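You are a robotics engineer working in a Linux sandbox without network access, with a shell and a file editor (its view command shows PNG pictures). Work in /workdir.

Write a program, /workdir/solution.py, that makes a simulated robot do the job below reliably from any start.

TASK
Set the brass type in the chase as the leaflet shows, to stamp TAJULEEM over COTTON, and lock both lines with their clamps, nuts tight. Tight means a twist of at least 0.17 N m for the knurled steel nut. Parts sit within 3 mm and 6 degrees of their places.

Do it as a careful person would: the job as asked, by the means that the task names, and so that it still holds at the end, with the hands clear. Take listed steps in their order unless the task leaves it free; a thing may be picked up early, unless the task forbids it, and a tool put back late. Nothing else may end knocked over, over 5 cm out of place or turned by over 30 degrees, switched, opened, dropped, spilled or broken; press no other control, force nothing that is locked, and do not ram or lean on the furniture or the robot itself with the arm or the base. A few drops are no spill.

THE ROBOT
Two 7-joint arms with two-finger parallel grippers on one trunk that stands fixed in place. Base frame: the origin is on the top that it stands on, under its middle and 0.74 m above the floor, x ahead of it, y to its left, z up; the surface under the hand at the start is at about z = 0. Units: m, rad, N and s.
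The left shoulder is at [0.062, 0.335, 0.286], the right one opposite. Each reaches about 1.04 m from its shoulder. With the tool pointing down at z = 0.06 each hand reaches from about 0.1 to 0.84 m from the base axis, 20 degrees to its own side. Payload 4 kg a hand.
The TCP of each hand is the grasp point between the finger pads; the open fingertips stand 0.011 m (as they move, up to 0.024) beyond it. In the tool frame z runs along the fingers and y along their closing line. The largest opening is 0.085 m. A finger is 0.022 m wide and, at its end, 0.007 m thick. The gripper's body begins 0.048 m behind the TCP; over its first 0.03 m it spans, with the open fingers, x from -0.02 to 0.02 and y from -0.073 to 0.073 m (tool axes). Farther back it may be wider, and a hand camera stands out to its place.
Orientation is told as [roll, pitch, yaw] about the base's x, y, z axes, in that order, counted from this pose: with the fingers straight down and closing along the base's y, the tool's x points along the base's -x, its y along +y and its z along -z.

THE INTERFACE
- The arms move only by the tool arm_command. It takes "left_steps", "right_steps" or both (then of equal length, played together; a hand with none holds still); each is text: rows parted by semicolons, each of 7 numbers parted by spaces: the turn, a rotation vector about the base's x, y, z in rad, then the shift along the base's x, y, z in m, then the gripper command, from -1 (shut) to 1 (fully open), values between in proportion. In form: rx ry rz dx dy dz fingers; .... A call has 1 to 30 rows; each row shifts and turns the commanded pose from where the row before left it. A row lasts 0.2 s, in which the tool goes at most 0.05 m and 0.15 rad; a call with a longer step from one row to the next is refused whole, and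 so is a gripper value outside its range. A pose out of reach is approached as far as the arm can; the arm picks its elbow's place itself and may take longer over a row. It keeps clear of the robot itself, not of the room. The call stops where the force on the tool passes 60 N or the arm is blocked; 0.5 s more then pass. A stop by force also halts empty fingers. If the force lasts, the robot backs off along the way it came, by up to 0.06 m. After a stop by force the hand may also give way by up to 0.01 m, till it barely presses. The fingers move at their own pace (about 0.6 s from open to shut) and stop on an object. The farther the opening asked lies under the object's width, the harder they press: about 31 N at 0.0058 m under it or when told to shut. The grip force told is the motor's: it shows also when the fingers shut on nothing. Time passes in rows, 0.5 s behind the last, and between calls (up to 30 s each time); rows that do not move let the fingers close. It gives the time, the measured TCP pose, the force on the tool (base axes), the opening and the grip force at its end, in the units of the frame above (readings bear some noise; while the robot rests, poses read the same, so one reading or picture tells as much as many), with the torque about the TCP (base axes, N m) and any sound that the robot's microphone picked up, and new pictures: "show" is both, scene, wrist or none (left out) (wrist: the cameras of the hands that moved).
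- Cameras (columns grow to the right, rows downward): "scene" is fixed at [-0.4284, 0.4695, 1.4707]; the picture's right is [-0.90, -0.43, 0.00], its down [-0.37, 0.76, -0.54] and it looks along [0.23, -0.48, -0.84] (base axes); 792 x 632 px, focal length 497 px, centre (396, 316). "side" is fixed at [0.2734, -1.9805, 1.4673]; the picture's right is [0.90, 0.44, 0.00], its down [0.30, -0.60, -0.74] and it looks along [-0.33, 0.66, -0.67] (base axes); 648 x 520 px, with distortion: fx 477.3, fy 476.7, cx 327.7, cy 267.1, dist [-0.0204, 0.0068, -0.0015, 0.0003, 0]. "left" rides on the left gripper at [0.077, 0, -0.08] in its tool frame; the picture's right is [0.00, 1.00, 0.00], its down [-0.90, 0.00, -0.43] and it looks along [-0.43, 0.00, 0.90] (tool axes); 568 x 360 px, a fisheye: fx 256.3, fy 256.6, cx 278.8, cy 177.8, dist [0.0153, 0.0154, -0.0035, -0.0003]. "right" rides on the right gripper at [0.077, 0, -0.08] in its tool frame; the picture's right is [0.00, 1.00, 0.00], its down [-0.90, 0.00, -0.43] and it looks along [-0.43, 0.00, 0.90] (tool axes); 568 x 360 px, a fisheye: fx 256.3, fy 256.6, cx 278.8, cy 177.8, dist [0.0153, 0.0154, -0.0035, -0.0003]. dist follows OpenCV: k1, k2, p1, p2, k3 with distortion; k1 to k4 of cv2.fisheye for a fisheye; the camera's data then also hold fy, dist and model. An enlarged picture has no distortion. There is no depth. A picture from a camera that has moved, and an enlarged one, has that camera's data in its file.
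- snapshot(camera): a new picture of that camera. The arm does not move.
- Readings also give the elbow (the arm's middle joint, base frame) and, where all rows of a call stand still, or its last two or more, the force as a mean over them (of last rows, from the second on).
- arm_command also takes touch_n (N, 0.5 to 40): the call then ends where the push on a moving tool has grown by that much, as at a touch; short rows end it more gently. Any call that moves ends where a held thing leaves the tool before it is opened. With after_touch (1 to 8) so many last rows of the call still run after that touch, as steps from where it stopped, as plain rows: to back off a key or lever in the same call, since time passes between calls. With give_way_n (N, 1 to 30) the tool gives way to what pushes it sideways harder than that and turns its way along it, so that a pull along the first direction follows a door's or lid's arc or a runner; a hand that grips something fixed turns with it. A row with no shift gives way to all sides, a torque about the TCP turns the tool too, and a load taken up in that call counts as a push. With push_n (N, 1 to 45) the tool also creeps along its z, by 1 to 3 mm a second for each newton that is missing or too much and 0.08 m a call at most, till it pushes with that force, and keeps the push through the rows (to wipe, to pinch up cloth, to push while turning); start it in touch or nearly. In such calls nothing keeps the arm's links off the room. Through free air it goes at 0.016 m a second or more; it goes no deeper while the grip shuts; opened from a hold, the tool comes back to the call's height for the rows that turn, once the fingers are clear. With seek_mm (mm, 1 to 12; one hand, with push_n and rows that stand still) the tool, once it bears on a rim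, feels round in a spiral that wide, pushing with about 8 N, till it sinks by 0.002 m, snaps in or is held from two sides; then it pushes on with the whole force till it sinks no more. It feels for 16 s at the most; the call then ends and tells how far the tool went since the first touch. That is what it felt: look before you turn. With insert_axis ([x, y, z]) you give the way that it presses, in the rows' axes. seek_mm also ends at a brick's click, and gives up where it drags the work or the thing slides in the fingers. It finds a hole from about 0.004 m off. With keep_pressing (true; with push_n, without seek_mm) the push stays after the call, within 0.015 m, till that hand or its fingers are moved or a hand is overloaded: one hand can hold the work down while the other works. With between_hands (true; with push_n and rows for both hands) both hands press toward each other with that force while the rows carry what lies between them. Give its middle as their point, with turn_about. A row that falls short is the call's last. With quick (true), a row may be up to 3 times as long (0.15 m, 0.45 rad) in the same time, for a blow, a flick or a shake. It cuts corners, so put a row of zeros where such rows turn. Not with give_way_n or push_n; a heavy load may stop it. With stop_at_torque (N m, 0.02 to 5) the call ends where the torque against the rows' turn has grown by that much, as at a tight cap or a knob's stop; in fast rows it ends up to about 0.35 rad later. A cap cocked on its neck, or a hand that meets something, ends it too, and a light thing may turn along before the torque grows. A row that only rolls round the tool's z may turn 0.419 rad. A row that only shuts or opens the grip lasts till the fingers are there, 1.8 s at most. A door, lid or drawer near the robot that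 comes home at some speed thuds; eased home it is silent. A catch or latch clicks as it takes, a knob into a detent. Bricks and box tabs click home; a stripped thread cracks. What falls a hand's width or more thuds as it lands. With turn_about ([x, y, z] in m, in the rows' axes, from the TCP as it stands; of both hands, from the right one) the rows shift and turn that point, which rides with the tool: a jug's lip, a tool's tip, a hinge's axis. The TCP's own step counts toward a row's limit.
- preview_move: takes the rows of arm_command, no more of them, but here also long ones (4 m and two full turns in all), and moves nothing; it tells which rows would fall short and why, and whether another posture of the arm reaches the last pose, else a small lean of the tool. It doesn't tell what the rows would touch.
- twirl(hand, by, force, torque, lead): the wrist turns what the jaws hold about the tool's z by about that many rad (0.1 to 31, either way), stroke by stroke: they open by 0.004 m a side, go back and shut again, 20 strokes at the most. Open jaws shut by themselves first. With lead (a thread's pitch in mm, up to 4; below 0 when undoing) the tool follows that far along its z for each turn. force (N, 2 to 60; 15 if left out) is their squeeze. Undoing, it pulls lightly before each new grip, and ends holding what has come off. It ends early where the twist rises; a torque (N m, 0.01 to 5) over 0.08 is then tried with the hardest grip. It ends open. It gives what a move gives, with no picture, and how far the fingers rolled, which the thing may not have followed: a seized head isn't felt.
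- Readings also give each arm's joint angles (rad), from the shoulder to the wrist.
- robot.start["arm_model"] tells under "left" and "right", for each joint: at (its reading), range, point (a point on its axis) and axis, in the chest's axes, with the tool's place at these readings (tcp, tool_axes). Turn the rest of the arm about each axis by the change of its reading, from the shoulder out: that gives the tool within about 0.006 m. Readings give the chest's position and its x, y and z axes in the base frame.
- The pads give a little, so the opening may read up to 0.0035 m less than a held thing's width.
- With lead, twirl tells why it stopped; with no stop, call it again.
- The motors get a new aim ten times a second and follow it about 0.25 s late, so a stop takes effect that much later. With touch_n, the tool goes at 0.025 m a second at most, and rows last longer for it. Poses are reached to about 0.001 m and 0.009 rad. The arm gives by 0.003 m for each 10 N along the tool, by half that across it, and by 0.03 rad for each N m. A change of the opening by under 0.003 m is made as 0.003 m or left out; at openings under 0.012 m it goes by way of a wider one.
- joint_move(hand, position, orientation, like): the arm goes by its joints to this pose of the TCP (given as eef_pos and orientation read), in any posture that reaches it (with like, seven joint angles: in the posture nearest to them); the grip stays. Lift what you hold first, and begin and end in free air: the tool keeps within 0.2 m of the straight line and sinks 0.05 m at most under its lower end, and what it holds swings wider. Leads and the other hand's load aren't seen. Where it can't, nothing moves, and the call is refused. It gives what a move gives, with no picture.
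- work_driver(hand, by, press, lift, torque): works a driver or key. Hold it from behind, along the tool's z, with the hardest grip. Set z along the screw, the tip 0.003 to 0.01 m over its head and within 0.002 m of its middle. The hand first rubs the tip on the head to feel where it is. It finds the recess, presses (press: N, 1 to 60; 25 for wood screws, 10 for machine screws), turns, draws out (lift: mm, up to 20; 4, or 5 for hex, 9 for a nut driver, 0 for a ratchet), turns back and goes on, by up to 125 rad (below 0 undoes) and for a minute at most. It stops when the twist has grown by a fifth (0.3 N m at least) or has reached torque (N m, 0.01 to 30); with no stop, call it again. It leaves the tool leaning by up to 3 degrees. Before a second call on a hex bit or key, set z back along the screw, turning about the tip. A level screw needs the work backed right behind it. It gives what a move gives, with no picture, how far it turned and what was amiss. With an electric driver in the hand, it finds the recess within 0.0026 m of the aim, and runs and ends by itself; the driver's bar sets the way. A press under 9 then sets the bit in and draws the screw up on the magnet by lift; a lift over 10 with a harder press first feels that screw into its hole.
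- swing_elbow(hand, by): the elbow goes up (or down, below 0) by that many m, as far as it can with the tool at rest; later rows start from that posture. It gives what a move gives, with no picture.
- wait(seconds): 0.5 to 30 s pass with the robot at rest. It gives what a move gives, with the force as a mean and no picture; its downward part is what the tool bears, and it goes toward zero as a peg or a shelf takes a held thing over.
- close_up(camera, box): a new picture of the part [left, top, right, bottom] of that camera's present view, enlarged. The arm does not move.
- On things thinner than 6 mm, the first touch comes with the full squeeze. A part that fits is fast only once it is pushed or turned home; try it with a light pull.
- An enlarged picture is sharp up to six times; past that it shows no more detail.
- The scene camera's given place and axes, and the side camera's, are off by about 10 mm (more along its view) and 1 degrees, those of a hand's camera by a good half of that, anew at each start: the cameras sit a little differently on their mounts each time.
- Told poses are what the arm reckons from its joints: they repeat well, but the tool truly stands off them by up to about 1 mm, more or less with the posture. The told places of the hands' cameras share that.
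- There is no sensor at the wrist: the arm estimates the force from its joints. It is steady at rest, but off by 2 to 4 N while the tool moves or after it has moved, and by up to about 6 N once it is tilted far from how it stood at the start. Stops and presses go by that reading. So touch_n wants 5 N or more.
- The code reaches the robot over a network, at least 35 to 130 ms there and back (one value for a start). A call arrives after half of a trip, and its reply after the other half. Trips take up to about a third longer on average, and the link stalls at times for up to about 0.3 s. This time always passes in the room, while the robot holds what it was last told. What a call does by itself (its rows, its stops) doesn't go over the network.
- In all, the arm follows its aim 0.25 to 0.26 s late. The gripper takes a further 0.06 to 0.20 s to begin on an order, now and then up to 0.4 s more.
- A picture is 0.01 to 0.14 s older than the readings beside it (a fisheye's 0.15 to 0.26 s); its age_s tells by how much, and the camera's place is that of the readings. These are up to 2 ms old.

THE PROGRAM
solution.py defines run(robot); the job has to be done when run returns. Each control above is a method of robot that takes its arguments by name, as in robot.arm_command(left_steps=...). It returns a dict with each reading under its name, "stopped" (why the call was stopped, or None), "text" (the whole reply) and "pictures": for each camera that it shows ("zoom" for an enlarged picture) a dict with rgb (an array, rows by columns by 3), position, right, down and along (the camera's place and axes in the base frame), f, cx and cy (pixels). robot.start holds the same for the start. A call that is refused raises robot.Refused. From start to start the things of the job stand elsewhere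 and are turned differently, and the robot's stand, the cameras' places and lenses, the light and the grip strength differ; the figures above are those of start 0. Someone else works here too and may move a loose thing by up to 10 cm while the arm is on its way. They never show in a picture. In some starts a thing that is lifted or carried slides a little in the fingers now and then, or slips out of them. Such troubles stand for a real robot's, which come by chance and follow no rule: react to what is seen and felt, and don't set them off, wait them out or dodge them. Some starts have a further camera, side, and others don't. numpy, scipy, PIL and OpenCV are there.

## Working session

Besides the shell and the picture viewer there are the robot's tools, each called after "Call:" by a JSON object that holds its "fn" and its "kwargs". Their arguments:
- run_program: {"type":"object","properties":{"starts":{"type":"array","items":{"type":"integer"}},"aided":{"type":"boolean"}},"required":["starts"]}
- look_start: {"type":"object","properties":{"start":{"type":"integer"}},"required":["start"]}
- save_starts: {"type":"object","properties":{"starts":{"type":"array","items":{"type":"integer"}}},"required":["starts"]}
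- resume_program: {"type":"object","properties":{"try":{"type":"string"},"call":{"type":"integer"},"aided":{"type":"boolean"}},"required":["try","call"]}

Start 0 reads:
t: 0.0
left_eef_pos: [0.4446, 0.4528, 0.316]
left_orientation: [-0.002, 0.0, 0.002]
left_contact_force: [0.0, 0.0, 0.0]
left_wrist_torque: [0.0, 0.0, 0.0]
left_grip_width: 0.0851
left_grip_force: 0.0
left_joint angles: [0.442, 0.326, 1.038, 1.585, -0.284, 1.395, -2.519]
left_elbow: [0.1901, 0.2779, 0.683]
right_eef_pos: [0.3762, 0.0071, 0.2713]
right_orientation: [0.0, 0.0, 0.0]
right_contact_force: [0.0, 0.0, 0.0]
right_wrist_torque: [0.0, 0.0, 0.0]
right_grip_width: 0.0851
right_grip_force: 0.1
right_joint angles: [0.81, 0.394, -0.005, 1.477, 0.002, 1.269, 2.325]
right_elbow: [0.1762, -0.2157, 0.6742]
chest position: [-0.0001, 0.0, 0.2859]
chest axes: [[1.0, 0.0, 0.0], [0.0, 1.0, 0.0], [0.0, 0.0, 1.0]]
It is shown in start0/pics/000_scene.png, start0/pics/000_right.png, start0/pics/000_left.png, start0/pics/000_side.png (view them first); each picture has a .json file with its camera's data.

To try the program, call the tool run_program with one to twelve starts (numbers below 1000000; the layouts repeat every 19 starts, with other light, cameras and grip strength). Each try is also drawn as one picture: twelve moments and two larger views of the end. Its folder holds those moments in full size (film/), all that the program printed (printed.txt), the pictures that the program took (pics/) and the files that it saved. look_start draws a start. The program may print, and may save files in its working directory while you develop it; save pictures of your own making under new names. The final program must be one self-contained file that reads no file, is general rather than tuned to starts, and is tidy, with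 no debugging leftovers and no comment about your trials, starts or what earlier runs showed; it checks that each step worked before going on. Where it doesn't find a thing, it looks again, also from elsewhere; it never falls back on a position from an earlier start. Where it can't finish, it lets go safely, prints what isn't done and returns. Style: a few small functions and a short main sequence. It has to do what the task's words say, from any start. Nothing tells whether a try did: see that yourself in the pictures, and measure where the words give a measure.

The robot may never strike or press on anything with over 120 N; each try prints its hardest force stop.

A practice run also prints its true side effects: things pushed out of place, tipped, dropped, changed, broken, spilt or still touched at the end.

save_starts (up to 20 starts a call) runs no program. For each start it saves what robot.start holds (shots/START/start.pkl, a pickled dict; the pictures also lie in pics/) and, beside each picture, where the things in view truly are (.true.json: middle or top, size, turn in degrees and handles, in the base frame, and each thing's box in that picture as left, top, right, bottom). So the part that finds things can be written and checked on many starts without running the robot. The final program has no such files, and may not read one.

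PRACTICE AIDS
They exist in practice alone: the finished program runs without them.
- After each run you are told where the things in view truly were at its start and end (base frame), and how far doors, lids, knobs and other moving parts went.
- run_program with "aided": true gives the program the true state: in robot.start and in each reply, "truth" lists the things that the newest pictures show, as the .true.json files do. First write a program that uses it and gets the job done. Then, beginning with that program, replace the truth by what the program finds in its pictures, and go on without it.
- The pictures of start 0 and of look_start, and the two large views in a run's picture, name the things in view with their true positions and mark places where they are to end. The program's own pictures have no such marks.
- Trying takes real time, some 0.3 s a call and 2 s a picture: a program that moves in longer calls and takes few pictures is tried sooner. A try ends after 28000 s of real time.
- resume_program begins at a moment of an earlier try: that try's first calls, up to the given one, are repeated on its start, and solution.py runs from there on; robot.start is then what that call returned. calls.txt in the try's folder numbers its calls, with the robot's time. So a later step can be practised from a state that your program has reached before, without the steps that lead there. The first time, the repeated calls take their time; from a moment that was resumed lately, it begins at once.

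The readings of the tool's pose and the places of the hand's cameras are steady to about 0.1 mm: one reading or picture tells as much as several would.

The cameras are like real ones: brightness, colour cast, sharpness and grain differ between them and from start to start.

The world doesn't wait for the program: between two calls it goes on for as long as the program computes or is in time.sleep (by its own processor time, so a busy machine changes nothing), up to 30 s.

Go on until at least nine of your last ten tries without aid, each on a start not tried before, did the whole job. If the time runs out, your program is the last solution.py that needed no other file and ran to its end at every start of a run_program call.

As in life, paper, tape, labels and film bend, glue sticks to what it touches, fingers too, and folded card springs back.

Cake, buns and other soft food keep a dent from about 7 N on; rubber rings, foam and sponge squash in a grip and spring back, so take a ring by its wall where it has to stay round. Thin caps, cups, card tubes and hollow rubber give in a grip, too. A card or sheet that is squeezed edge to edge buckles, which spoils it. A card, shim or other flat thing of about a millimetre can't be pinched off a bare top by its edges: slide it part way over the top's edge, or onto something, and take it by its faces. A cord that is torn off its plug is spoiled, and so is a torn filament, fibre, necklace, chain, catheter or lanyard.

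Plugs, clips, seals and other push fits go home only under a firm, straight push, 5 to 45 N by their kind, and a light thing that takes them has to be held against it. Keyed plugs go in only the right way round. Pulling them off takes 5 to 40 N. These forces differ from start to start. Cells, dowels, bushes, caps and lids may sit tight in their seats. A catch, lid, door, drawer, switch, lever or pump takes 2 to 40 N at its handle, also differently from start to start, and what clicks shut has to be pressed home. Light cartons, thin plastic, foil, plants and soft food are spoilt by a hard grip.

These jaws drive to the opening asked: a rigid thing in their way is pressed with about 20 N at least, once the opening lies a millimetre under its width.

```bash
cd /workdir; ls -laR . | head -50; cat start0/pics/*.json; nproc; free -g; python3 -c "import cv2, numpy, scipy; print(cv2.__version__, numpy.__version__, scipy.__version__)"; pip list 2>/dev/null
```

```text
.:
total 16
drwxr-xr-x  4 agent agent 4096 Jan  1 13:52 .
drwxr-xr-x 22 root  root  4096 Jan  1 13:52 ..
drwxr-xr-x  2 agent agent 4096 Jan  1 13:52 pics
drwxr-xr-x  3 agent agent 4096 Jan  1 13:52 start0

./pics:
total 8
drwxr-xr-x 2 agent agent 4096 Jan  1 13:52 .
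drwxr-xr-x 4 agent agent 4096 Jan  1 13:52 ..

./start0:
total 12
drwxr-xr-x 3 agent agent 4096 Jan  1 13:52 .
drwxr-xr-x 4 agent agent 4096 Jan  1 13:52 ..
drwxr-xr-x 2 agent agent 4096 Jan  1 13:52 pics

./start0/pics:
total 1892
drwxr-xr-x 2 agent agent   4096 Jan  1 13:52 .
drwxr-xr-x 3 agent agent   4096 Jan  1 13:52 ..
-rw-r--r-- 1 agent agent    273 Jan  1  1970 000_left.json
-rw-r--r-- 1 agent agent 307777 Jan  1  1970 000_left.png
-rw-r--r-- 1 agent agent    272 Jan  1  1970 000_right.json
-rw-r--r-- 1 agent agent 279146 Jan  1  1970 000_right.png
-rw-r--r-- 1 agent agent    199 Jan  1  1970 000_scene.json
-rw-r--r-- 1 agent agent 760088 Jan  1  1970 000_scene.png
-rw-r--r-- 1 agent agent    275 Jan  1  1970 000_side.json
-rw-r--r-- 1 agent agent 555378 Jan  1  1970 000_side.png
{"position": [0.3671, 0.4527, 0.3964], "right": [-0.0016, 1.0, -0.002], "down": [0.9021, 0.0023, 0.4316], "along": [0.4316, -0.0012, -0.9021], "f": 256.3, "cx": 278.8, "cy": 177.8, "fy": 256.6, "dist": [0.0153, 0.0154, -0.0035, -0.0003], "model": "fisheye", "age_s": 0.195}{"position": [0.2994, 0.0068, 0.3512], "right": [0.001, 1.0, -0.0006], "down": [0.9018, -0.0006, 0.4322], "along": [0.4322, -0.001, -0.9018], "f": 256.3, "cx": 278.8, "cy": 177.8, "fy": 256.6, "dist": [0.0153, 0.0154, -0.0035, -0.0003], "model": "fisheye", "age_s": 0.169}{"position": [-0.4284, 0.4695, 1.4707], "right": [-0.9012, -0.4333, 0.0], "down": [-0.3659, 0.761, -0.5357], "along": [0.2321, -0.4828, -0.8444], "f": 497.1, "cx": 396.0, "cy": 316.0, "age_s": 0.079}{"position": [0.2734, -1.9805, 1.4673], "right": [0.896, 0.444, 0.0], "down": [0.2978, -0.6009, -0.7418], "along": [-0.3294, 0.6646, -0.6707], "f": 477.3, "cx": 327.7, "cy": 267.1, "fy": 476.7, "dist": [-0.0204, 0.0068, -0.0015, 0.0003, 0], "model": "radial",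 "age_s": 0.085}2
               total        used        free      shared  buff/cache   available
Mem:               3           0           3           0           0           3
Swap:              0           0           0
4.12.0 2.3.5 1.16.1
```

View /workdir/start0/pics/000_scene.png

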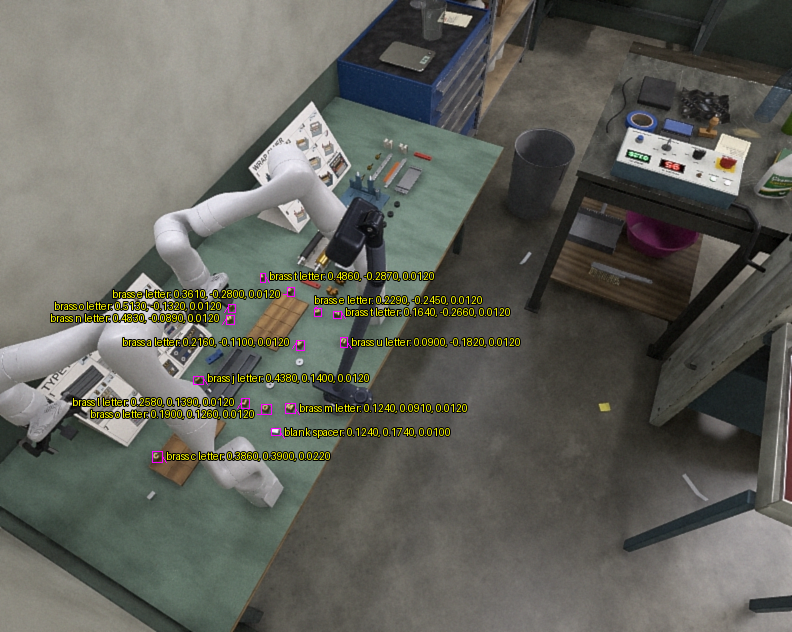

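View /workdir/start0/pics/000_right.png

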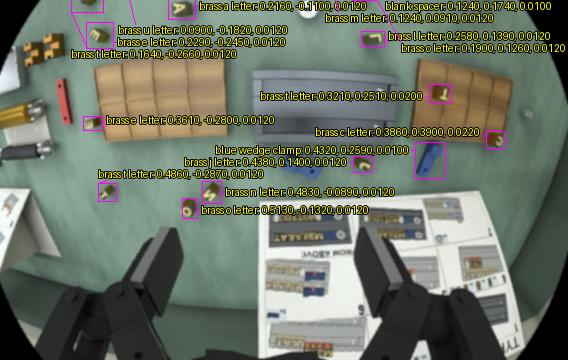

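View /workdir/start0/pics/000_left.png

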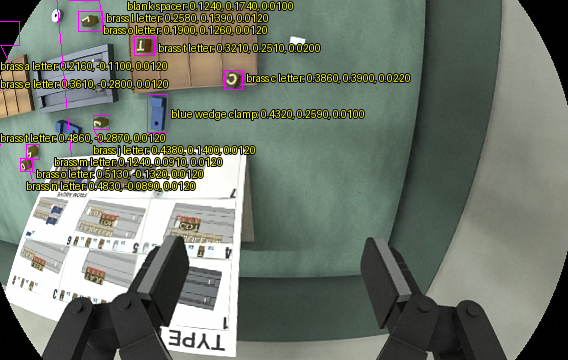

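View /workdir/start0/pics/000_side.png

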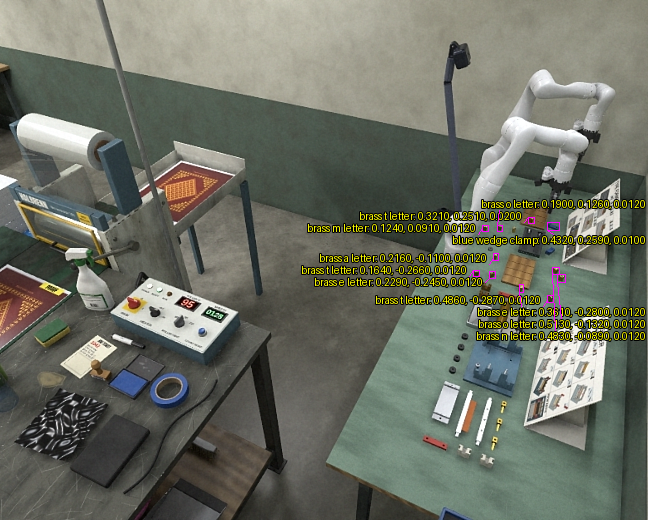

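Call:
{"fn": "save_starts", "kwargs": {"starts": [0,1,2,3,4,5,6,7,8,9]}}

```text
shots/0: start.pkl, pics/000_scene.true.json, pics/000_right.true.json, pics/000_left.true.json, pics/000_side.true.json
shots/1: start.pkl, pics/000_scene.true.json, pics/000_right.true.json, pics/000_left.true.json, pics/000_side.true.json
shots/2: start.pkl, pics/000_scene.true.json, pics/000_right.true.json, pics/000_left.true.json, pics/000_side.true.json
shots/3: start.pkl, pics/000_scene.true.json, pics/000_right.true.json, pics/000_left.true.json, pics/000_side.true.json
shots/4: start.pkl, pics/000_scene.true.json, pics/000_right.true.json, pics/000_left.true.json, pics/000_side.true.json
shots/5: start.pkl, pics/000_scene.true.json, pics/000_right.true.json, pics/000_left.true.json, pics/000_side.true.json
shots/6: start.pkl, pics/000_scene.true.json, pics/000_right.true.json, pics/000_left.true.json, pics/000_side.true.json
shots/7: start.pkl, pics/000_scene.true.json, pics/000_right.true.json, pics/000_left.true.json, pics/000_side.true.json
shots/8: start.pkl, pics/000_scene.true.json, pics/000_right.true.json, pics/000_left.true.json, pics/000_side.true.json
shots/9: start.pkl, pics/000_scene.true.json, pics/000_right.true.json, pics/000_left.true.json, pics/000_side.true.json
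```

```bash
cd /workdir; ls shots/0 shots/0/pics; cat shots/0/pics/000_scene.true.json; echo; cat shots/0/pics/000_right.true.json; python3 -c "
import pickle
s=pickle.load(open('shots/0/start.pkl','rb'))
for k,v in s.items():
    if k=='pictures':
        for c,p in v.items(): print(c,{a:(b if a!='rgb' else b.shape) for a,b in p.items()})
    else: print(k,v)
"
```

```text
shots/0:
pics
start.pkl

shots/0/pics:
000_left.json
000_left.png
000_left.true.json
000_right.json
000_right.png
000_right.true.json
000_scene.json
000_scene.png
000_scene.true.json
000_side.json
000_side.png
000_side.true.json
{"time_s": 0.0, "things": [{"name": "brass t letter", "centre": [0.486, -0.287, 0.012], "size": [0.014, 0.021, 0.023], "yaw": 31.0, "tilt": 0, "foot_top_z": [0.0, 0.023], "box": [260, 273, 265, 282]}, {"name": "brass a letter", "centre": [0.216, -0.11, 0.012], "size": [0.016, 0.021, 0.023], "yaw": 3.0, "tilt": 0, "foot_top_z": [0.0, 0.023], "box": [296, 340, 304, 350]}, {"name": "brass j letter", "centre": [0.438, 0.14, 0.012], "size": [0.011, 0.021, 0.023], "yaw": -19.0, "tilt": 0, "foot_top_z": [0.0, 0.023], "box": [193, 376, 203, 384]}, {"name": "brass u letter", "centre": [0.09, -0.182, 0.012], "size": [0.016, 0.021, 0.023], "yaw": 1.0, "tilt": 0, "foot_top_z": [0.0, 0.023], "box": [340, 337, 347, 347]}, {"name": "brass l letter", "centre": [0.258, 0.139, 0.012], "size": [0.012, 0.021, 0.023], "yaw": -167.0, "tilt": 0, "foot_top_z": [0.0, 0.023], "box": [241, 398, 249, 408]}, {"name": "brass e letter", "centre": [0.229, -0.245, 0.012], "size": [0.013, 0.021, 0.023], "yaw": 138.0, "tilt": 0, "foot_top_z": [0.0, 0.023], "box": [314, 308, 321, 316]}, {"name": "brass e letter", "centre": [0.361, -0.28, 0.012], "size": [0.013, 0.021, 0.023], "yaw": 5.0, "tilt": 0, "foot_top_z":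 [0.0, 0.023], "box": [287, 287, 294, 296]}, {"name": "brass m letter", "centre": [0.124, 0.091, 0.012], "size": [0.02, 0.021, 0.023], "yaw": -178.0, "tilt": 0, "foot_top_z": [0.0, 0.023], "box": [285, 403, 295, 413]}, {"name": "blue wedge clamp", "centre": [0.432, 0.259, 0.01], "size": [0.056, 0.021, 0.02], "yaw": 167.0, "tilt": 0, "foot_top_z": [0.0, 0.02]}, {"name": "blank spacer", "centre": [0.124, 0.174, 0.01], "size": [0.011, 0.021, 0.019], "yaw": 108.0, "tilt": 0, "foot_top_z": [0.0, 0.019], "box": [271, 428, 280, 435]}, {"name": "brass c letter", "centre": [0.386, 0.39, 0.022], "size": [0.015, 0.021, 0.023], "yaw": 68.0, "tilt": 10, "foot_top_z": [0.008, 0.035], "box": [152, 451, 162, 462]}, {"name": "brass o letter", "centre": [0.513, -0.132, 0.012], "size": [0.017, 0.021, 0.023], "yaw": -97.0, "tilt": 0, "foot_top_z": [0.0, 0.023], "box": [228, 304, 235, 312]}, {"name": "brass t letter", "centre": [0.321, 0.251, 0.02], "size": [0.014, 0.021, 0.023], "yaw": -97.0, "tilt": 0, "foot_top_z": [0.008, 0.031]}, {"name": "brass t letter", "centre": [0.164, -0.266, 0.012], "size": [0.014, 0.021, 0.023], "yaw": 108.0, "tilt": 0, "foot_top_z": [0.0, 0.023], "box": [333, 311, 341, 318]}, {"name": "brass o letter", "centre": [0.19, 0.126, 0.012], "size": [0.017, 0.021, 0.023], "yaw": 13.0, "tilt": 0, "foot_top_z": [0.0, 0.023], "box": [261, 404, 271, 414]}, {"name": "brass n letter", "centre": [0.483, -0.089, 0.012], "size": [0.016, 0.021, 0.023], "yaw": -134.0, "tilt": 0, "foot_top_z": [0.0, 0.023], "box": [226, 315, 234, 324]}]}
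{"time_s": 0.0, "things": [{"name": "brass t letter", "centre": [0.486, -0.287, 0.012], "size": [0.014, 0.021, 0.023], "yaw": 31.0, "tilt": 0, "foot_top_z": [0.0, 0.023], "box": [98, 183, 116, 201]}, {"name": "brass a letter", "centre": [0.216, -0.11, 0.012], "size": [0.016, 0.021, 0.023], "yaw": 3.0, "tilt": 0, "foot_top_z": [0.0, 0.023], "box": [168, -1, 195, 19]}, {"name": "brass j letter", "centre": [0.438, 0.14, 0.012], "size": [0.011, 0.021, 0.023], "yaw": -19.0, "tilt": 0, "foot_top_z": [0.0, 0.023], "box": [353, 156, 372, 172]}, {"name": "brass u letter", "centre": [0.09, -0.182, 0.012], "size": [0.016, 0.021, 0.023], "yaw": 1.0, "tilt": 0, "foot_top_z": [0.0, 0.023], "box": [118, -77, 153, -49]}, {"name": "brass l letter", "centre": [0.258, 0.139, 0.012], "size": [0.012, 0.021, 0.023], "yaw": -167.0, "tilt": 0, "foot_top_z": [0.0, 0.023], "box": [361, 31, 384, 47]}, {"name": "brass e letter", "centre": [0.229, -0.245, 0.012], "size": [0.013, 0.021, 0.023], "yaw": 138.0, "tilt": 0, "foot_top_z": [0.0, 0.023], "box": [86, 22, 113, 48]}, {"name": "brass e letter", "centre": [0.361, -0.28, 0.012], "size": [0.013, 0.021, 0.023], "yaw": 5.0, "tilt": 0, "foot_top_z": [0.0, 0.023], "box": [83, 116, 102, 130]}, {"name": "brass m letter", "centre": [0.124, 0.091, 0.012], "size": [0.02, 0.021, 0.023], "yaw": -178.0, "tilt": 0, "foot_top_z": [0.0, 0.023], "box": [325, -70, 351, -47]}, {"name": "blue wedge clamp", "centre": [0.432, 0.259, 0.01], "size": [0.056, 0.021, 0.02], "yaw": 167.0, "tilt": 0, "foot_top_z": [0.0, 0.02], "box": [415, 142, 444, 178]}, {"name": "blank spacer", "centre": [0.124, 0.174, 0.01], "size": [0.011, 0.021, 0.019], "yaw": 108.0, "tilt": 0, "foot_top_z": [0.0, 0.019], "box": [385, -60, 408, -36]}, {"name": "brass c letter", "centre": [0.386, 0.39, 0.022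], "size": [0.015, 0.021, 0.023], "yaw": 68.0, "tilt": 10, "foot_top_z": [0.008, 0.035], "box": [486, 131, 504, 148]}, {"name": "brass o letter", "centre": [0.513, -0.132, 0.012], "size": [0.017, 0.021, 0.023], "yaw": -97.0, "tilt": 0, "foot_top_z": [0.0, 0.023], "box": [182, 198, 197, 218]}, {"name": "brass t letter", "centre": [0.321, 0.251, 0.02], "size": [0.014, 0.021, 0.023], "yaw": -97.0, "tilt": 0, "foot_top_z": [0.008, 0.031], "box": [429, 84, 451, 103]}, {"name": "brass t letter", "centre": [0.164, -0.266, 0.012], "size": [0.014, 0.021, 0.023], "yaw": 108.0, "tilt": 0, "foot_top_z": [0.0, 0.023], "box": [71, -19, 103, 12]}, {"name": "brass o letter", "centre": [0.19, 0.126, 0.012], "size": [0.017, 0.021, 0.023], "yaw": 13.0, "tilt": 0, "foot_top_z": [0.0, 0.023], "box": [352, -22, 377, 0]}, {"name": "brass n letter", "centre": [0.483, -0.089, 0.012], "size": [0.016, 0.021, 0.023], "yaw": -134.0, "tilt": 0, "foot_top_z": [0.0, 0.023], "box": [202, 181, 221, 203]}]}stopped None
text t: 0.0
left_eef_pos: [0.4446, 0.4528, 0.316]
left_orientation: [-0.002, 0.0, 0.002]
left_contact_force: [0.0, 0.0, 0.0]
left_wrist_torque: [0.0, 0.0, 0.0]
left_grip_width: 0.0851
left_grip_force: 0.0
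left_joint angles: [0.442, 0.326, 1.038, 1.585, -0.284, 1.395, -2.519]
left_elbow: [0.1901, 0.2779, 0.683]
right_eef_pos: [0.3762, 0.0071, 0.2713]
right_orientation: [0.0, 0.0, 0.0]
right_contact_force: [0.0, 0.0, 0.0]
right_wrist_torque: [0.0, 0.0, 0.0]
right_grip_width: 0.0851
right_grip_force: 0.1
right_joint angles: [0.81, 0.394, -0.005, 1.477, 0.002, 1.269, 2.325]
right_elbow: [0.1762, -0.2157, 0.6742]
chest position: [-0.0001, 0.0, 0.2859]
chest axes: [[1.0, 0.0, 0.0], [0.0, 1.0, 0.0], [0.0, 0.0, 1.0]]
t 0.0
left_eef_pos [0.4446, 0.4528, 0.316]
left_orientation [-0.002, 0.0, 0.002]
left_contact_force [0.0, 0.0, 0.0]
left_wrist_torque [0.0, 0.0, 0.0]
left_grip_width 0.0851
left_grip_force 0.0
left_joint angles [0.442, 0.326, 1.038, 1.585, -0.284, 1.395, -2.519]
left_elbow [0.1901, 0.2779, 0.683]
right_eef_pos [0.3762, 0.0071, 0.2713]
right_orientation [0.0, 0.0, 0.0]
right_contact_force [0.0, 0.0, 0.0]
right_wrist_torque [0.0, 0.0, 0.0]
right_grip_width 0.0851
right_grip_force 0.1
right_joint angles [0.81, 0.394, -0.005, 1.477, 0.002, 1.269, 2.325]
right_elbow [0.1762, -0.2157, 0.6742]
chest position [-0.0001, 0.0, 0.2859]
chest axes [[1.0, 0.0, 0.0], [0.0, 1.0, 0.0], [0.0, 0.0, 1.0]]
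scene {'position': array([-0.4284,  0.4695,  1.4707]), 'right': array([-0.9012, -0.4333,  0.    ]), 'down': array([-0.3659,  0.761 , -0.5357]), 'along': array([ 0.2321, -0.4828, -0.8444]), 'f': 497.1, 'cx': 396.0, 'cy': 316.0, 'age_s': 0.079, 'rgb': (632, 792, 3)}
right {'position': array([0.2994, 0.0068, 0.3512]), 'right': array([ 1.e-03,  1.e+00, -6.e-04]), 'down': array([ 9.018e-01, -6.000e-04,  4.322e-01]), 'along': array([ 0.4322, -0.001 , -0.9018]), 'f': 256.3, 'cx': 278.8, 'cy': 177.8, 'fy': 256.6, 'dist': array([ 0.0153,  0.0154, -0.0035, -0.0003]), 'model': 'fisheye', 'age_s': 0.169, 'rgb': (360, 568, 3)}
left {'position': array([0.3671, 0.4527, 0.3964]), 'right': array([-0.0016,  1.    , -0.002 ]), 'down': array([0.9021, 0.0023, 0.4316]), 'along': array([ 0.4316, -0.0012, -0.9021]), 'f': 256.3, 'cx': 278.8, 'cy': 177.8, 'fy': 256.6, 'dist': array([ 0.0153,  0.0154, -0.0035, -0.0003]), 'model': 'fisheye', 'age_s': 0.195, 'rgb': (360, 568, 3)}
side {'position': array([ 0.2734, -1.9805,  1.4673]), 'right': array([0.896, 0.444, 0.   ]), 'down': array([ 0.2978, -0.6009, -0.7418]), 'along': array([-0.3294,  0.6646, -0.6707]), 'f': 477.3, 'cx': 327.7, 'cy': 267.1, 'fy': 476.7, 'dist': array([-0.0204,  0.0068, -0.0015,  0.0003,  0.    ]), 'model': 'radial', 'age_s': 0.085, 'rgb': (520, 648, 3)}
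arm_model {'left': {'at': [0.44192, 0.32603, 1.03934, 1.58493, -0.28536, 1.39522, -2.51921], 'range': [[-3.05433, 3.05433], [-2.19911, 2.19911], [-3.05433, 3.05433], [0.03491, 2.53073], [-3.05433, 3.05433], [-2.04204, 2.04204], [-3.05433, 3.05433]], 'point': [[0.06, 0.33, -0.1283], [0.0623, 0.3349, 0.0], [0.1259, 0.3118, 0.1993], [0.1902, 0.2778, 0.3969], [0.36, 0.3927, 0.3585], [0.4446, 0.4535, 0.3399], [0.4447, 0.4531, 0.1724]], 'axis': [[0.0, 0.0, -1.0], [0.4277, 0.9039, 0.0], [0.2896, -0.137, 0.9473], [-0.5213, 0.8074, 0.2762], [0.7985, 0.5757, -0.1758], [-0.585, 0.8111, -0.001], [-0.0003, -0.0014, -1.0]], 'slides': [False, False, False, False, False, False, False], 'tcp': [0.4446, 0.4529, 0.0304], 'tool_axes': [[-1.0, -0.0024, 0.0003], [-0.0024, 1.0, -0.0014], [-0.0003, -0.0014, -1.0]]}, 'right': {'at': [0.81053, 0.39532, -0.00576, 1.47742, 0.00244, 1.26851, 2.32478], 'range': [[-3.05433, 3.05433], [-2.19911, 2.19911], [-3.05433, 3.05433], [0.03491, 2.53073], [-3.05433, 3.05433], [-2.04204, 2.04204], [-3.05433, 3.05433]], 'point': [[0.06, -0.33, -0.1283], [0.0639, -0.3337, 0.0], [0.1243, -0.2794, 0.1942], [0.1755, -0.2163, 0.3884], [0.3071, -0.0669, 0.3264], [0.3763, 0.0069, 0.2949], [0.3762, 0.0071, 0.1275]], 'axis': [[0.0, 0.0, 1.0], [-0.7247, 0.6891, 0.0], [-0.2653, -0.279, -0.9229], [-0.7283, 0.6852, 0.0022], [-0.6538, -0.6959, 0.2972], [-0.7289, 0.6847, -0.0001], [-0.0004, -0.0002, 1.0]], 'slides': [False, False, False, False, False, False, False], 'tcp': [0.3763, 0.0071, -0.0146], 'tool_axes': [[-1.0, 0.0001, -0.0004], [0.0001, 1.0, 0.0002], [0.0004, 0.0002, -1.0]]}}
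```

```bash
cd /workdir; python3 -c "
import pickle,cv2,numpy as np
ims=[]
for i in range(10):
    s=pickle.load(open(f'shots/{i}/start.pkl','rb'))
    print(i,list(s['pictures']),s['left_eef_pos'],s['right_eef_pos'],s['chest position'], s['pictures']['scene']['position'], s['pictures']['right']['rgb'].shape,s['pictures']['right']['f'],s['pictures']['right'].get('model'),s['pictures']['scene']['rgb'].shape)
    ims.append(np.hstack([cv2.resize(s['pictures'][c]['rgb'],(568,360)) for c in ('right','left')]))
cv2.imwrite('m1.png',np.vstack(ims[:5])[:,:,::-1])
cv2.imwrite('m2.png',np.vstack(ims[5:])[:,:,::-1])
"
```

```text
0 ['scene', 'right', 'left', 'side'] [0.4446, 0.4528, 0.316] [0.3762, 0.0071, 0.2713] [-0.0001, 0.0, 0.2859] [-0.4284  0.4695  1.4707] (360, 568, 3) 256.3 fisheye (632, 792, 3)
1 ['scene', 'right', 'left', 'side'] [0.367, 0.0805, 0.3419] [0.4632, -0.3449, 0.2841] [0.0, -0.0, 0.2858] [ 2.3708 -1.5227  1.1283] (360, 568, 3) 256.3 fisheye (632, 792, 3)
2 ['scene', 'right', 'left', 'side'] [0.4335, 0.4535, 0.3021] [0.375, 0.0322, 0.3065] [0.0, -0.0, 0.2858] [ 0.5092 -1.5343  1.2753] (360, 568, 3) 256.3 fisheye (632, 792, 3)
3 ['scene', 'right', 'left', 'side'] [0.5421, 0.0401, 0.3145] [0.3541, -0.2938, 0.3422] [0.0, 0.0, 0.2858] [-0.7571  0.329   1.3038] (360, 568, 3) 256.3 fisheye (632, 792, 3)
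4 ['scene', 'right', 'left', 'side'] [0.469, 0.4407, 0.3256] [0.3764, 0.0086, 0.3068] [-0.0001, -0.0001, 0.2859] [ 0.5744 -2.9721  1.5358] (360, 568, 3) 256.3 fisheye (632, 792, 3)
5 ['scene', 'right', 'left', 'side'] [0.4943, 0.4432, 0.322] [0.3765, 0.0093, 0.2831] [-0.0002, 0.0001, 0.2859] [-0.0493 -2.8378  0.7483] (360, 568, 3) 256.3 fisheye (632, 792, 3)
6 ['scene', 'right', 'left', 'side'] [0.3933, 0.4393, 0.2933] [0.3696, 0.0706, 0.348] [0.0001, 0.0002, 0.2858] [ 0.0569 -2.1956  1.246 ] (360, 568, 3) 256.3 fisheye (632, 792, 3)
7 ['scene', 'right', 'left', 'side'] [0.4085, 0.4753, 0.2979] [0.3743, 0.0397, 0.3207] [-0.0, 0.0002, 0.2859] [-0.3342  0.7911  1.3926] (360, 568, 3) 256.3 fisheye (632, 792, 3)
8 ['scene', 'right', 'left', 'side'] [0.4274, 0.17, 0.2771] [0.5336, -0.2405, 0.2509] [0.0001, -0.0001, 0.2856] [-0.8972  0.3043  1.2677] (360, 568, 3) 256.3 fisheye (632, 792, 3)
9 ['scene', 'right', 'left', 'side'] [0.4334, 0.5412, 0.2953] [0.3734, 0.0456, 0.3426] [-0.0, 0.0001, 0.2857] [-0.0956  0.012   0.7889] (360, 568, 3) 256.3 fisheye (632, 792, 3)
```

View /workdir/m1.png

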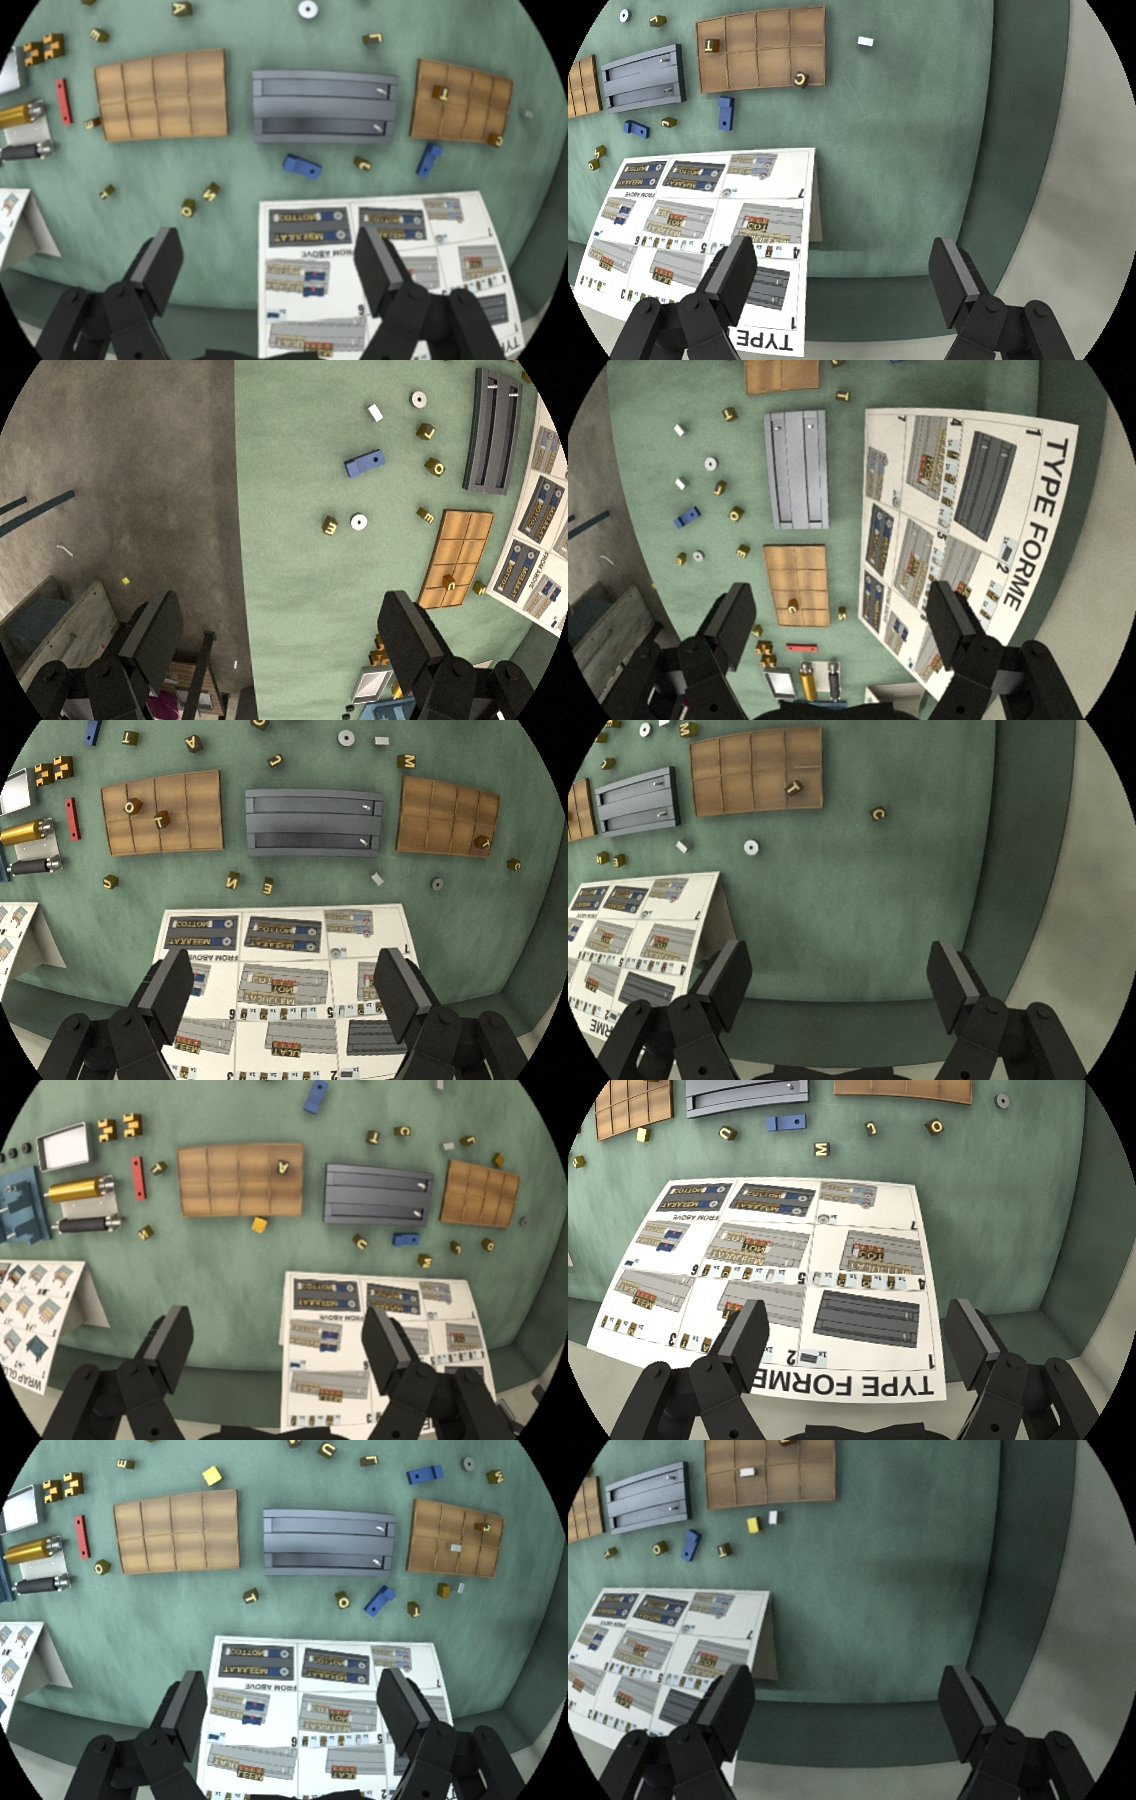

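View /workdir/m2.png

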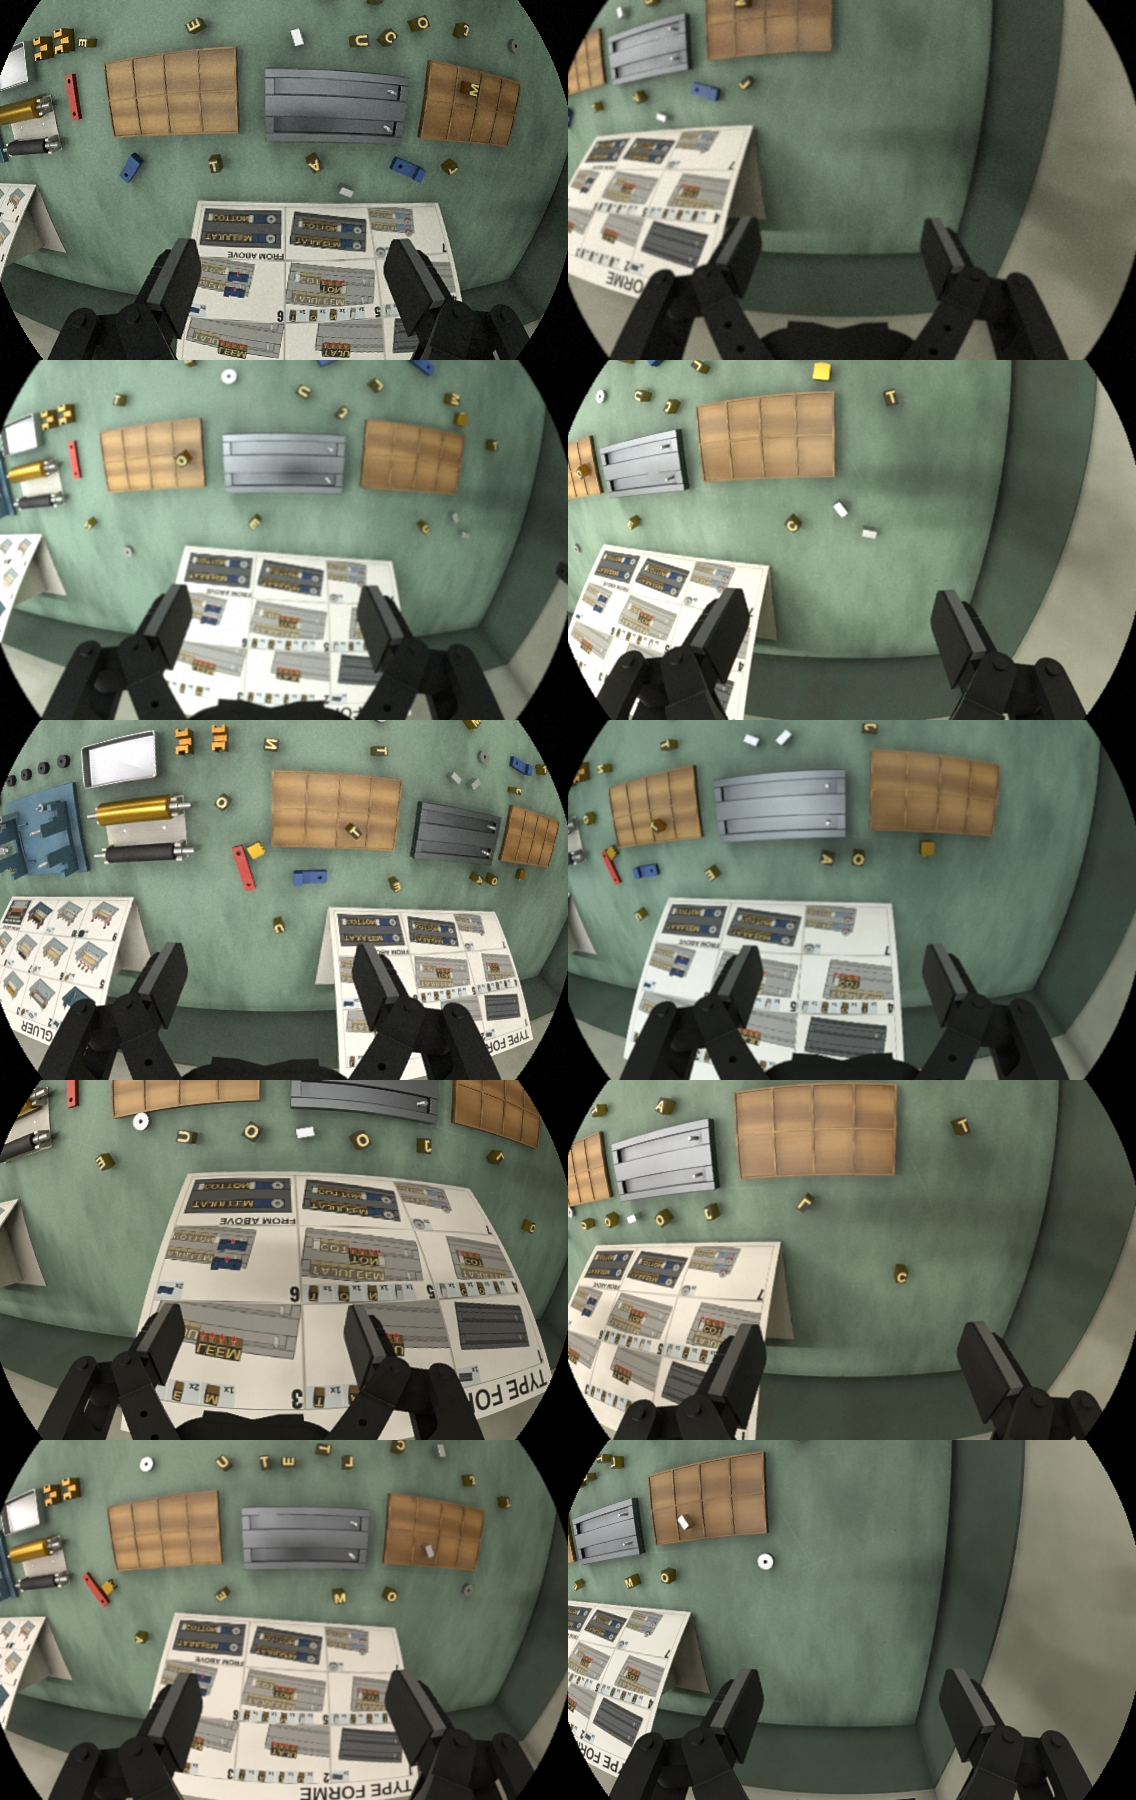

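```bash
cd /workdir; cat > lt.py <<'E'
import json,glob,sys
for i in sys.argv[1:]:
    th={}
    for f in glob.glob(f'shots/{i}/pics/*.true.json'):
        for t in json.load(open(f))['things']:
            th[(t['name'],tuple(t.get('centre',t.get('top',[]))))]=t
    print('---',i,len(th))
    for k in sorted(th):
        t=th[k]; print('  ',t['name'].replace('brass ',''),*[f"{b}" for a,b in t.items() if a not in('name','box')])
E
python3 lt.py 0 1 2 3 4
```

```text
--- 0 16
   blank spacer [0.124, 0.174, 0.01] [0.011, 0.021, 0.019] 108.0 0 [0.0, 0.019]
   blue wedge clamp [0.432, 0.259, 0.01] [0.056, 0.021, 0.02] 167.0 0 [0.0, 0.02]
   a letter [0.216, -0.11, 0.012] [0.016, 0.021, 0.023] 3.0 0 [0.0, 0.023]
   c letter [0.386, 0.39, 0.022] [0.015, 0.021, 0.023] 68.0 10 [0.008, 0.035]
   e letter [0.229, -0.245, 0.012] [0.013, 0.021, 0.023] 138.0 0 [0.0, 0.023]
   e letter [0.361, -0.28, 0.012] [0.013, 0.021, 0.023] 5.0 0 [0.0, 0.023]
   j letter [0.438, 0.14, 0.012] [0.011, 0.021, 0.023] -19.0 0 [0.0, 0.023]
   l letter [0.258, 0.139, 0.012] [0.012, 0.021, 0.023] -167.0 0 [0.0, 0.023]
   m letter [0.124, 0.091, 0.012] [0.02, 0.021, 0.023] -178.0 0 [0.0, 0.023]
   n letter [0.483, -0.089, 0.012] [0.016, 0.021, 0.023] -134.0 0 [0.0, 0.023]
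   o letter [0.19, 0.126, 0.012] [0.017, 0.021, 0.023] 13.0 0 [0.0, 0.023]
   o letter [0.513, -0.132, 0.012] [0.017, 0.021, 0.023] -97.0 0 [0.0, 0.023]
   t letter [0.164, -0.266, 0.012] [0.014, 0.021, 0.023] 108.0 0 [0.0, 0.023]
   t letter [0.321, 0.251, 0.02] [0.014, 0.021, 0.023] -97.0 0 [0.008, 0.031]
   t letter [0.486, -0.287, 0.012] [0.014, 0.021, 0.023] 31.0 0 [0.0, 0.023]
   u letter [0.09, -0.182, 0.012] [0.016, 0.021, 0.023] 1.0 0 [0.0, 0.023]
--- 1 16
   blank spacer [0.275, -0.205, 0.01] [0.011, 0.021, 0.019] 127.0 0 [0.0, 0.019]
   blue wedge clamp [0.173, 0.181, 0.01] [0.056, 0.021, 0.02] 109.0 0 [0.0, 0.02]
   a letter [0.733, -0.13, 0.012] [0.016, 0.021, 0.023] -79.0 0 [0.0, 0.023]
   c letter [0.046, -0.137, 0.012] [0.015, 0.021, 0.023] 147.0 0 [0.0, 0.023]
   e letter [0.515, -0.116, 0.012] [0.013, 0.021, 0.023] 152.0 0 [0.0, 0.023]
   e letter [0.535, -0.272, 0.012] [0.013, 0.021, 0.023] 68.0 0 [0.0, 0.023]
   j letter [0.192, 0.074, 0.012] [0.011, 0.021, 0.023] 24.0 0 [0.0, 0.023]
   l letter [0.388, -0.139, 0.012] [0.012, 0.021, 0.023] 62.0 0 [0.0, 0.023]
   m letter [0.095, -0.101, 0.012] [0.02, 0.021, 0.023] -169.0 0 [0.0, 0.023]
   n letter [0.669, 0.074, 0.012] [0.016, 0.021, 0.023] 91.0 0 [0.0, 0.023]
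   o letter [0.131, -0.189, 0.012] [0.017, 0.021, 0.023] -163.0 0 [0.0, 0.023]
   o letter [0.438, -0.115, 0.012] [0.017, 0.021, 0.023] 144.0 0 [0.0, 0.023]
   t letter [0.161, -0.097, 0.011] [0.014, 0.021, 0.023] 6.0 90 [0.0, 0.021]
   t letter [0.249, 0.081, 0.012] [0.014, 0.021, 0.023] -10.0 0 [0.0, 0.023]
   t letter [0.263, -0.104, 0.012] [0.014, 0.021, 0.023] -68.0 0 [0.0, 0.023]
   u letter [0.643, -0.029, 0.02] [0.016, 0.021, 0.023] -76.0 0 [0.008, 0.031]
--- 2 16
   blank spacer [0.44, 0.185, 0.01] [0.011, 0.021, 0.019] -45.0 0 [0.0, 0.019]
   blue wedge clamp [0.13, 0.244, 0.01] [0.056, 0.021, 0.02] -16.0 0 [0.0, 0.02]
   a letter [0.234, -0.091, 0.012] [0.016, 0.021, 0.023] -72.0 0 [0.0, 0.023]
   c letter [0.402, 0.503, 0.012] [0.015, 0.021, 0.023] -153.0 0 [0.0, 0.023]
   e letter [0.196, 0.046, 0.012] [0.013, 0.021, 0.023] 165.0 0 [0.0, 0.023]
   e letter [0.454, 0.011, 0.012] [0.013, 0.021, 0.023] 76.0 0 [0.0, 0.023]
   j letter [0.266, 0.024, 0.012] [0.011, 0.021, 0.023] -152.0 0 [0.0, 0.023]
   l letter [0.173, 0.164, 0.012] [0.012, 0.021, 0.023] 35.0 0 [0.0, 0.023]
   m letter [0.254, 0.218, 0.012] [0.02, 0.021, 0.023] 4.0 0 [0.0, 0.023]
   n letter [0.444, -0.044, 0.012] [0.016, 0.021, 0.023] 72.0 0 [0.0, 0.023]
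   o letter [0.209, 0.004, 0.012] [0.017, 0.021, 0.023] 148.0 0 [0.0, 0.023]
   o letter [0.316, -0.195, 0.02] [0.017, 0.021, 0.023] 49.0 0 [0.008, 0.031]
   t letter [0.207, -0.195, 0.012] [0.014, 0.021, 0.023] -105.0 0 [0.0, 0.023]
   t letter [0.341, -0.145, 0.022] [0.014, 0.021, 0.023] 95.0 14 [0.008, 0.036]
   t letter [0.365, 0.385, 0.02] [0.014, 0.021, 0.023] 34.0 0 [0.008, 0.031]
   u letter [0.442, -0.275, 0.012] [0.016, 0.021, 0.023] 156.0 0 [0.0, 0.023]
--- 3 16
   blank spacer [0.252, 0.003, 0.01] [0.011, 0.021, 0.019] 16.0 0 [0.0, 0.019]
   blue wedge clamp [0.197, -0.238, 0.01] [0.056, 0.021, 0.02] -21.0 0 [0.0, 0.02]
   a letter [0.313, -0.288, 0.02] [0.016, 0.021, 0.023] -105.0 0 [0.008, 0.031]
   c letter [0.24, -0.091, 0.012] [0.015, 0.021, 0.023] -171.0 0 [0.0, 0.023]
   e letter [0.161, -0.314, 0.012] [0.013, 0.021, 0.023] 116.0 0 [0.0, 0.023]
   e letter [0.411, -0.327, 0.007] [0.013, 0.021, 0.023] -34.0 90 [0.0, 0.013]
   j letter [0.447, 0.068, 0.012] [0.011, 0.021, 0.023] -71.0 0 [0.0, 0.023]
   l letter [0.234, 0.05, 0.012] [0.012, 0.021, 0.023] -148.0 0 [0.0, 0.023]
   m letter [0.476, -0.002, 0.012] [0.02, 0.021, 0.023] -180.0 0 [0.0, 0.023]
   n letter [0.422, -0.542, 0.012] [0.016, 0.021, 0.023] -64.0 0 [0.0, 0.023]
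   o letter [0.093, -0.432, 0.012] [0.017, 0.021, 0.023] 117.0 0 [0.0, 0.023]
   o letter [0.438, 0.164, 0.012] [0.017, 0.021, 0.023] 128.0 0 [0.0, 0.023]
   t letter [0.255, 0.145, 0.007] [0.014, 0.021, 0.023] -32.0 90 [0.0, 0.014]
   t letter [0.257, -0.143, 0.012] [0.014, 0.021, 0.023] -104.0 0 [0.0, 0.023]
   t letter [0.306, -0.498, 0.012] [0.014, 0.021, 0.023] 33.0 0 [0.0, 0.023]
   u letter [0.44, -0.148, 0.012] [0.016, 0.021, 0.023] -36.0 0 [0.0, 0.023]
--- 4 16
   blank spacer [0.345, 0.297, 0.018] [0.011, 0.021, 0.019] -1.0 0 [0.008, 0.027]
   blue wedge clamp [0.45, 0.173, 0.01] [0.056, 0.021, 0.02] 145.0 0 [0.0, 0.02]
   a letter [0.161, 0.062, 0.012] [0.016, 0.021, 0.023] -15.0 0 [0.0, 0.023]
   c letter [0.426, 0.299, 0.011] [0.015, 0.021, 0.023] -82.0 90 [0.0, 0.021]
   e letter [0.174, -0.187, 0.012] [0.013, 0.021, 0.023] 102.0 0 [0.0, 0.023]
   e letter [0.214, -0.231, 0.012] [0.013, 0.021, 0.023] -18.0 0 [0.0, 0.023]
   j letter [0.301, 0.357, 0.02] [0.011, 0.021, 0.023] -168.0 0 [0.008, 0.031]
   l letter [0.228, 0.134, 0.012] [0.012, 0.021, 0.023] -167.0 0 [0.0, 0.023]
   m letter [0.206, 0.382, 0.012] [0.02, 0.021, 0.023] -144.0 0 [0.0, 0.023]
   n letter [0.203, 0.024, 0.012] [0.016, 0.021, 0.023] -66.0 0 [0.0, 0.023]
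   o letter [0.378, -0.304, 0.012] [0.017, 0.021, 0.023] -36.0 0 [0.0, 0.023]
   o letter [0.447, 0.106, 0.012] [0.017, 0.021, 0.023] -71.0 0 [0.0, 0.023]
   t letter [0.253, -0.091, 0.007] [0.014, 0.021, 0.023] 108.0 90 [0.0, 0.014]
   t letter [0.439, -0.04, 0.012] [0.014, 0.021, 0.023] 23.0 0 [0.0, 0.023]
   t letter [0.463, 0.242, 0.012] [0.014, 0.021, 0.023] -77.0 0 [0.0, 0.023]
   u letter [0.218, 0.071, 0.012] [0.016, 0.021, 0.023] -31.0 0 [0.0, 0.023]
```

```bash
cd /workdir; cat > solution.py <<'E'
import numpy as np, cv2
from scipy.spatial.transform import Rotation as Rot
R0=np.diag([-1.,1,-1])
def run(robot):
    r=robot.start
    print(r['text'])
    p=np.array(r['right_eef_pos'])
    r=robot.joint_move(hand='left',position=[0.35,0.5,0.3],orientation=[0,0,0])
    for k,(pos,ori) in enumerate([([0.42,0.1,0.22],[0,-0.35,0]),([0.38,0.1,0.12],[0,0,0])]):
        r=robot.joint_move(hand='right',position=pos,orientation=ori)
        print(r['text'])
        r=robot.snapshot(camera='right')
        print(r['text'])
        if k==0:
            for b in ([140,60,440,250],[150,60,300,160],[280,60,430,160],[150,130,300,230],[280,130,430,230]):
                r=robot.close_up(camera='right',box=b)
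                print(r['text'], {a:(v if a!='rgb' else v.shape) for a,v in r['pictures']['zoom'].items()})
        else:
            r=robot.close_up(camera='right',box=[130,50,430,240])
E
```

```text
(no output)
```

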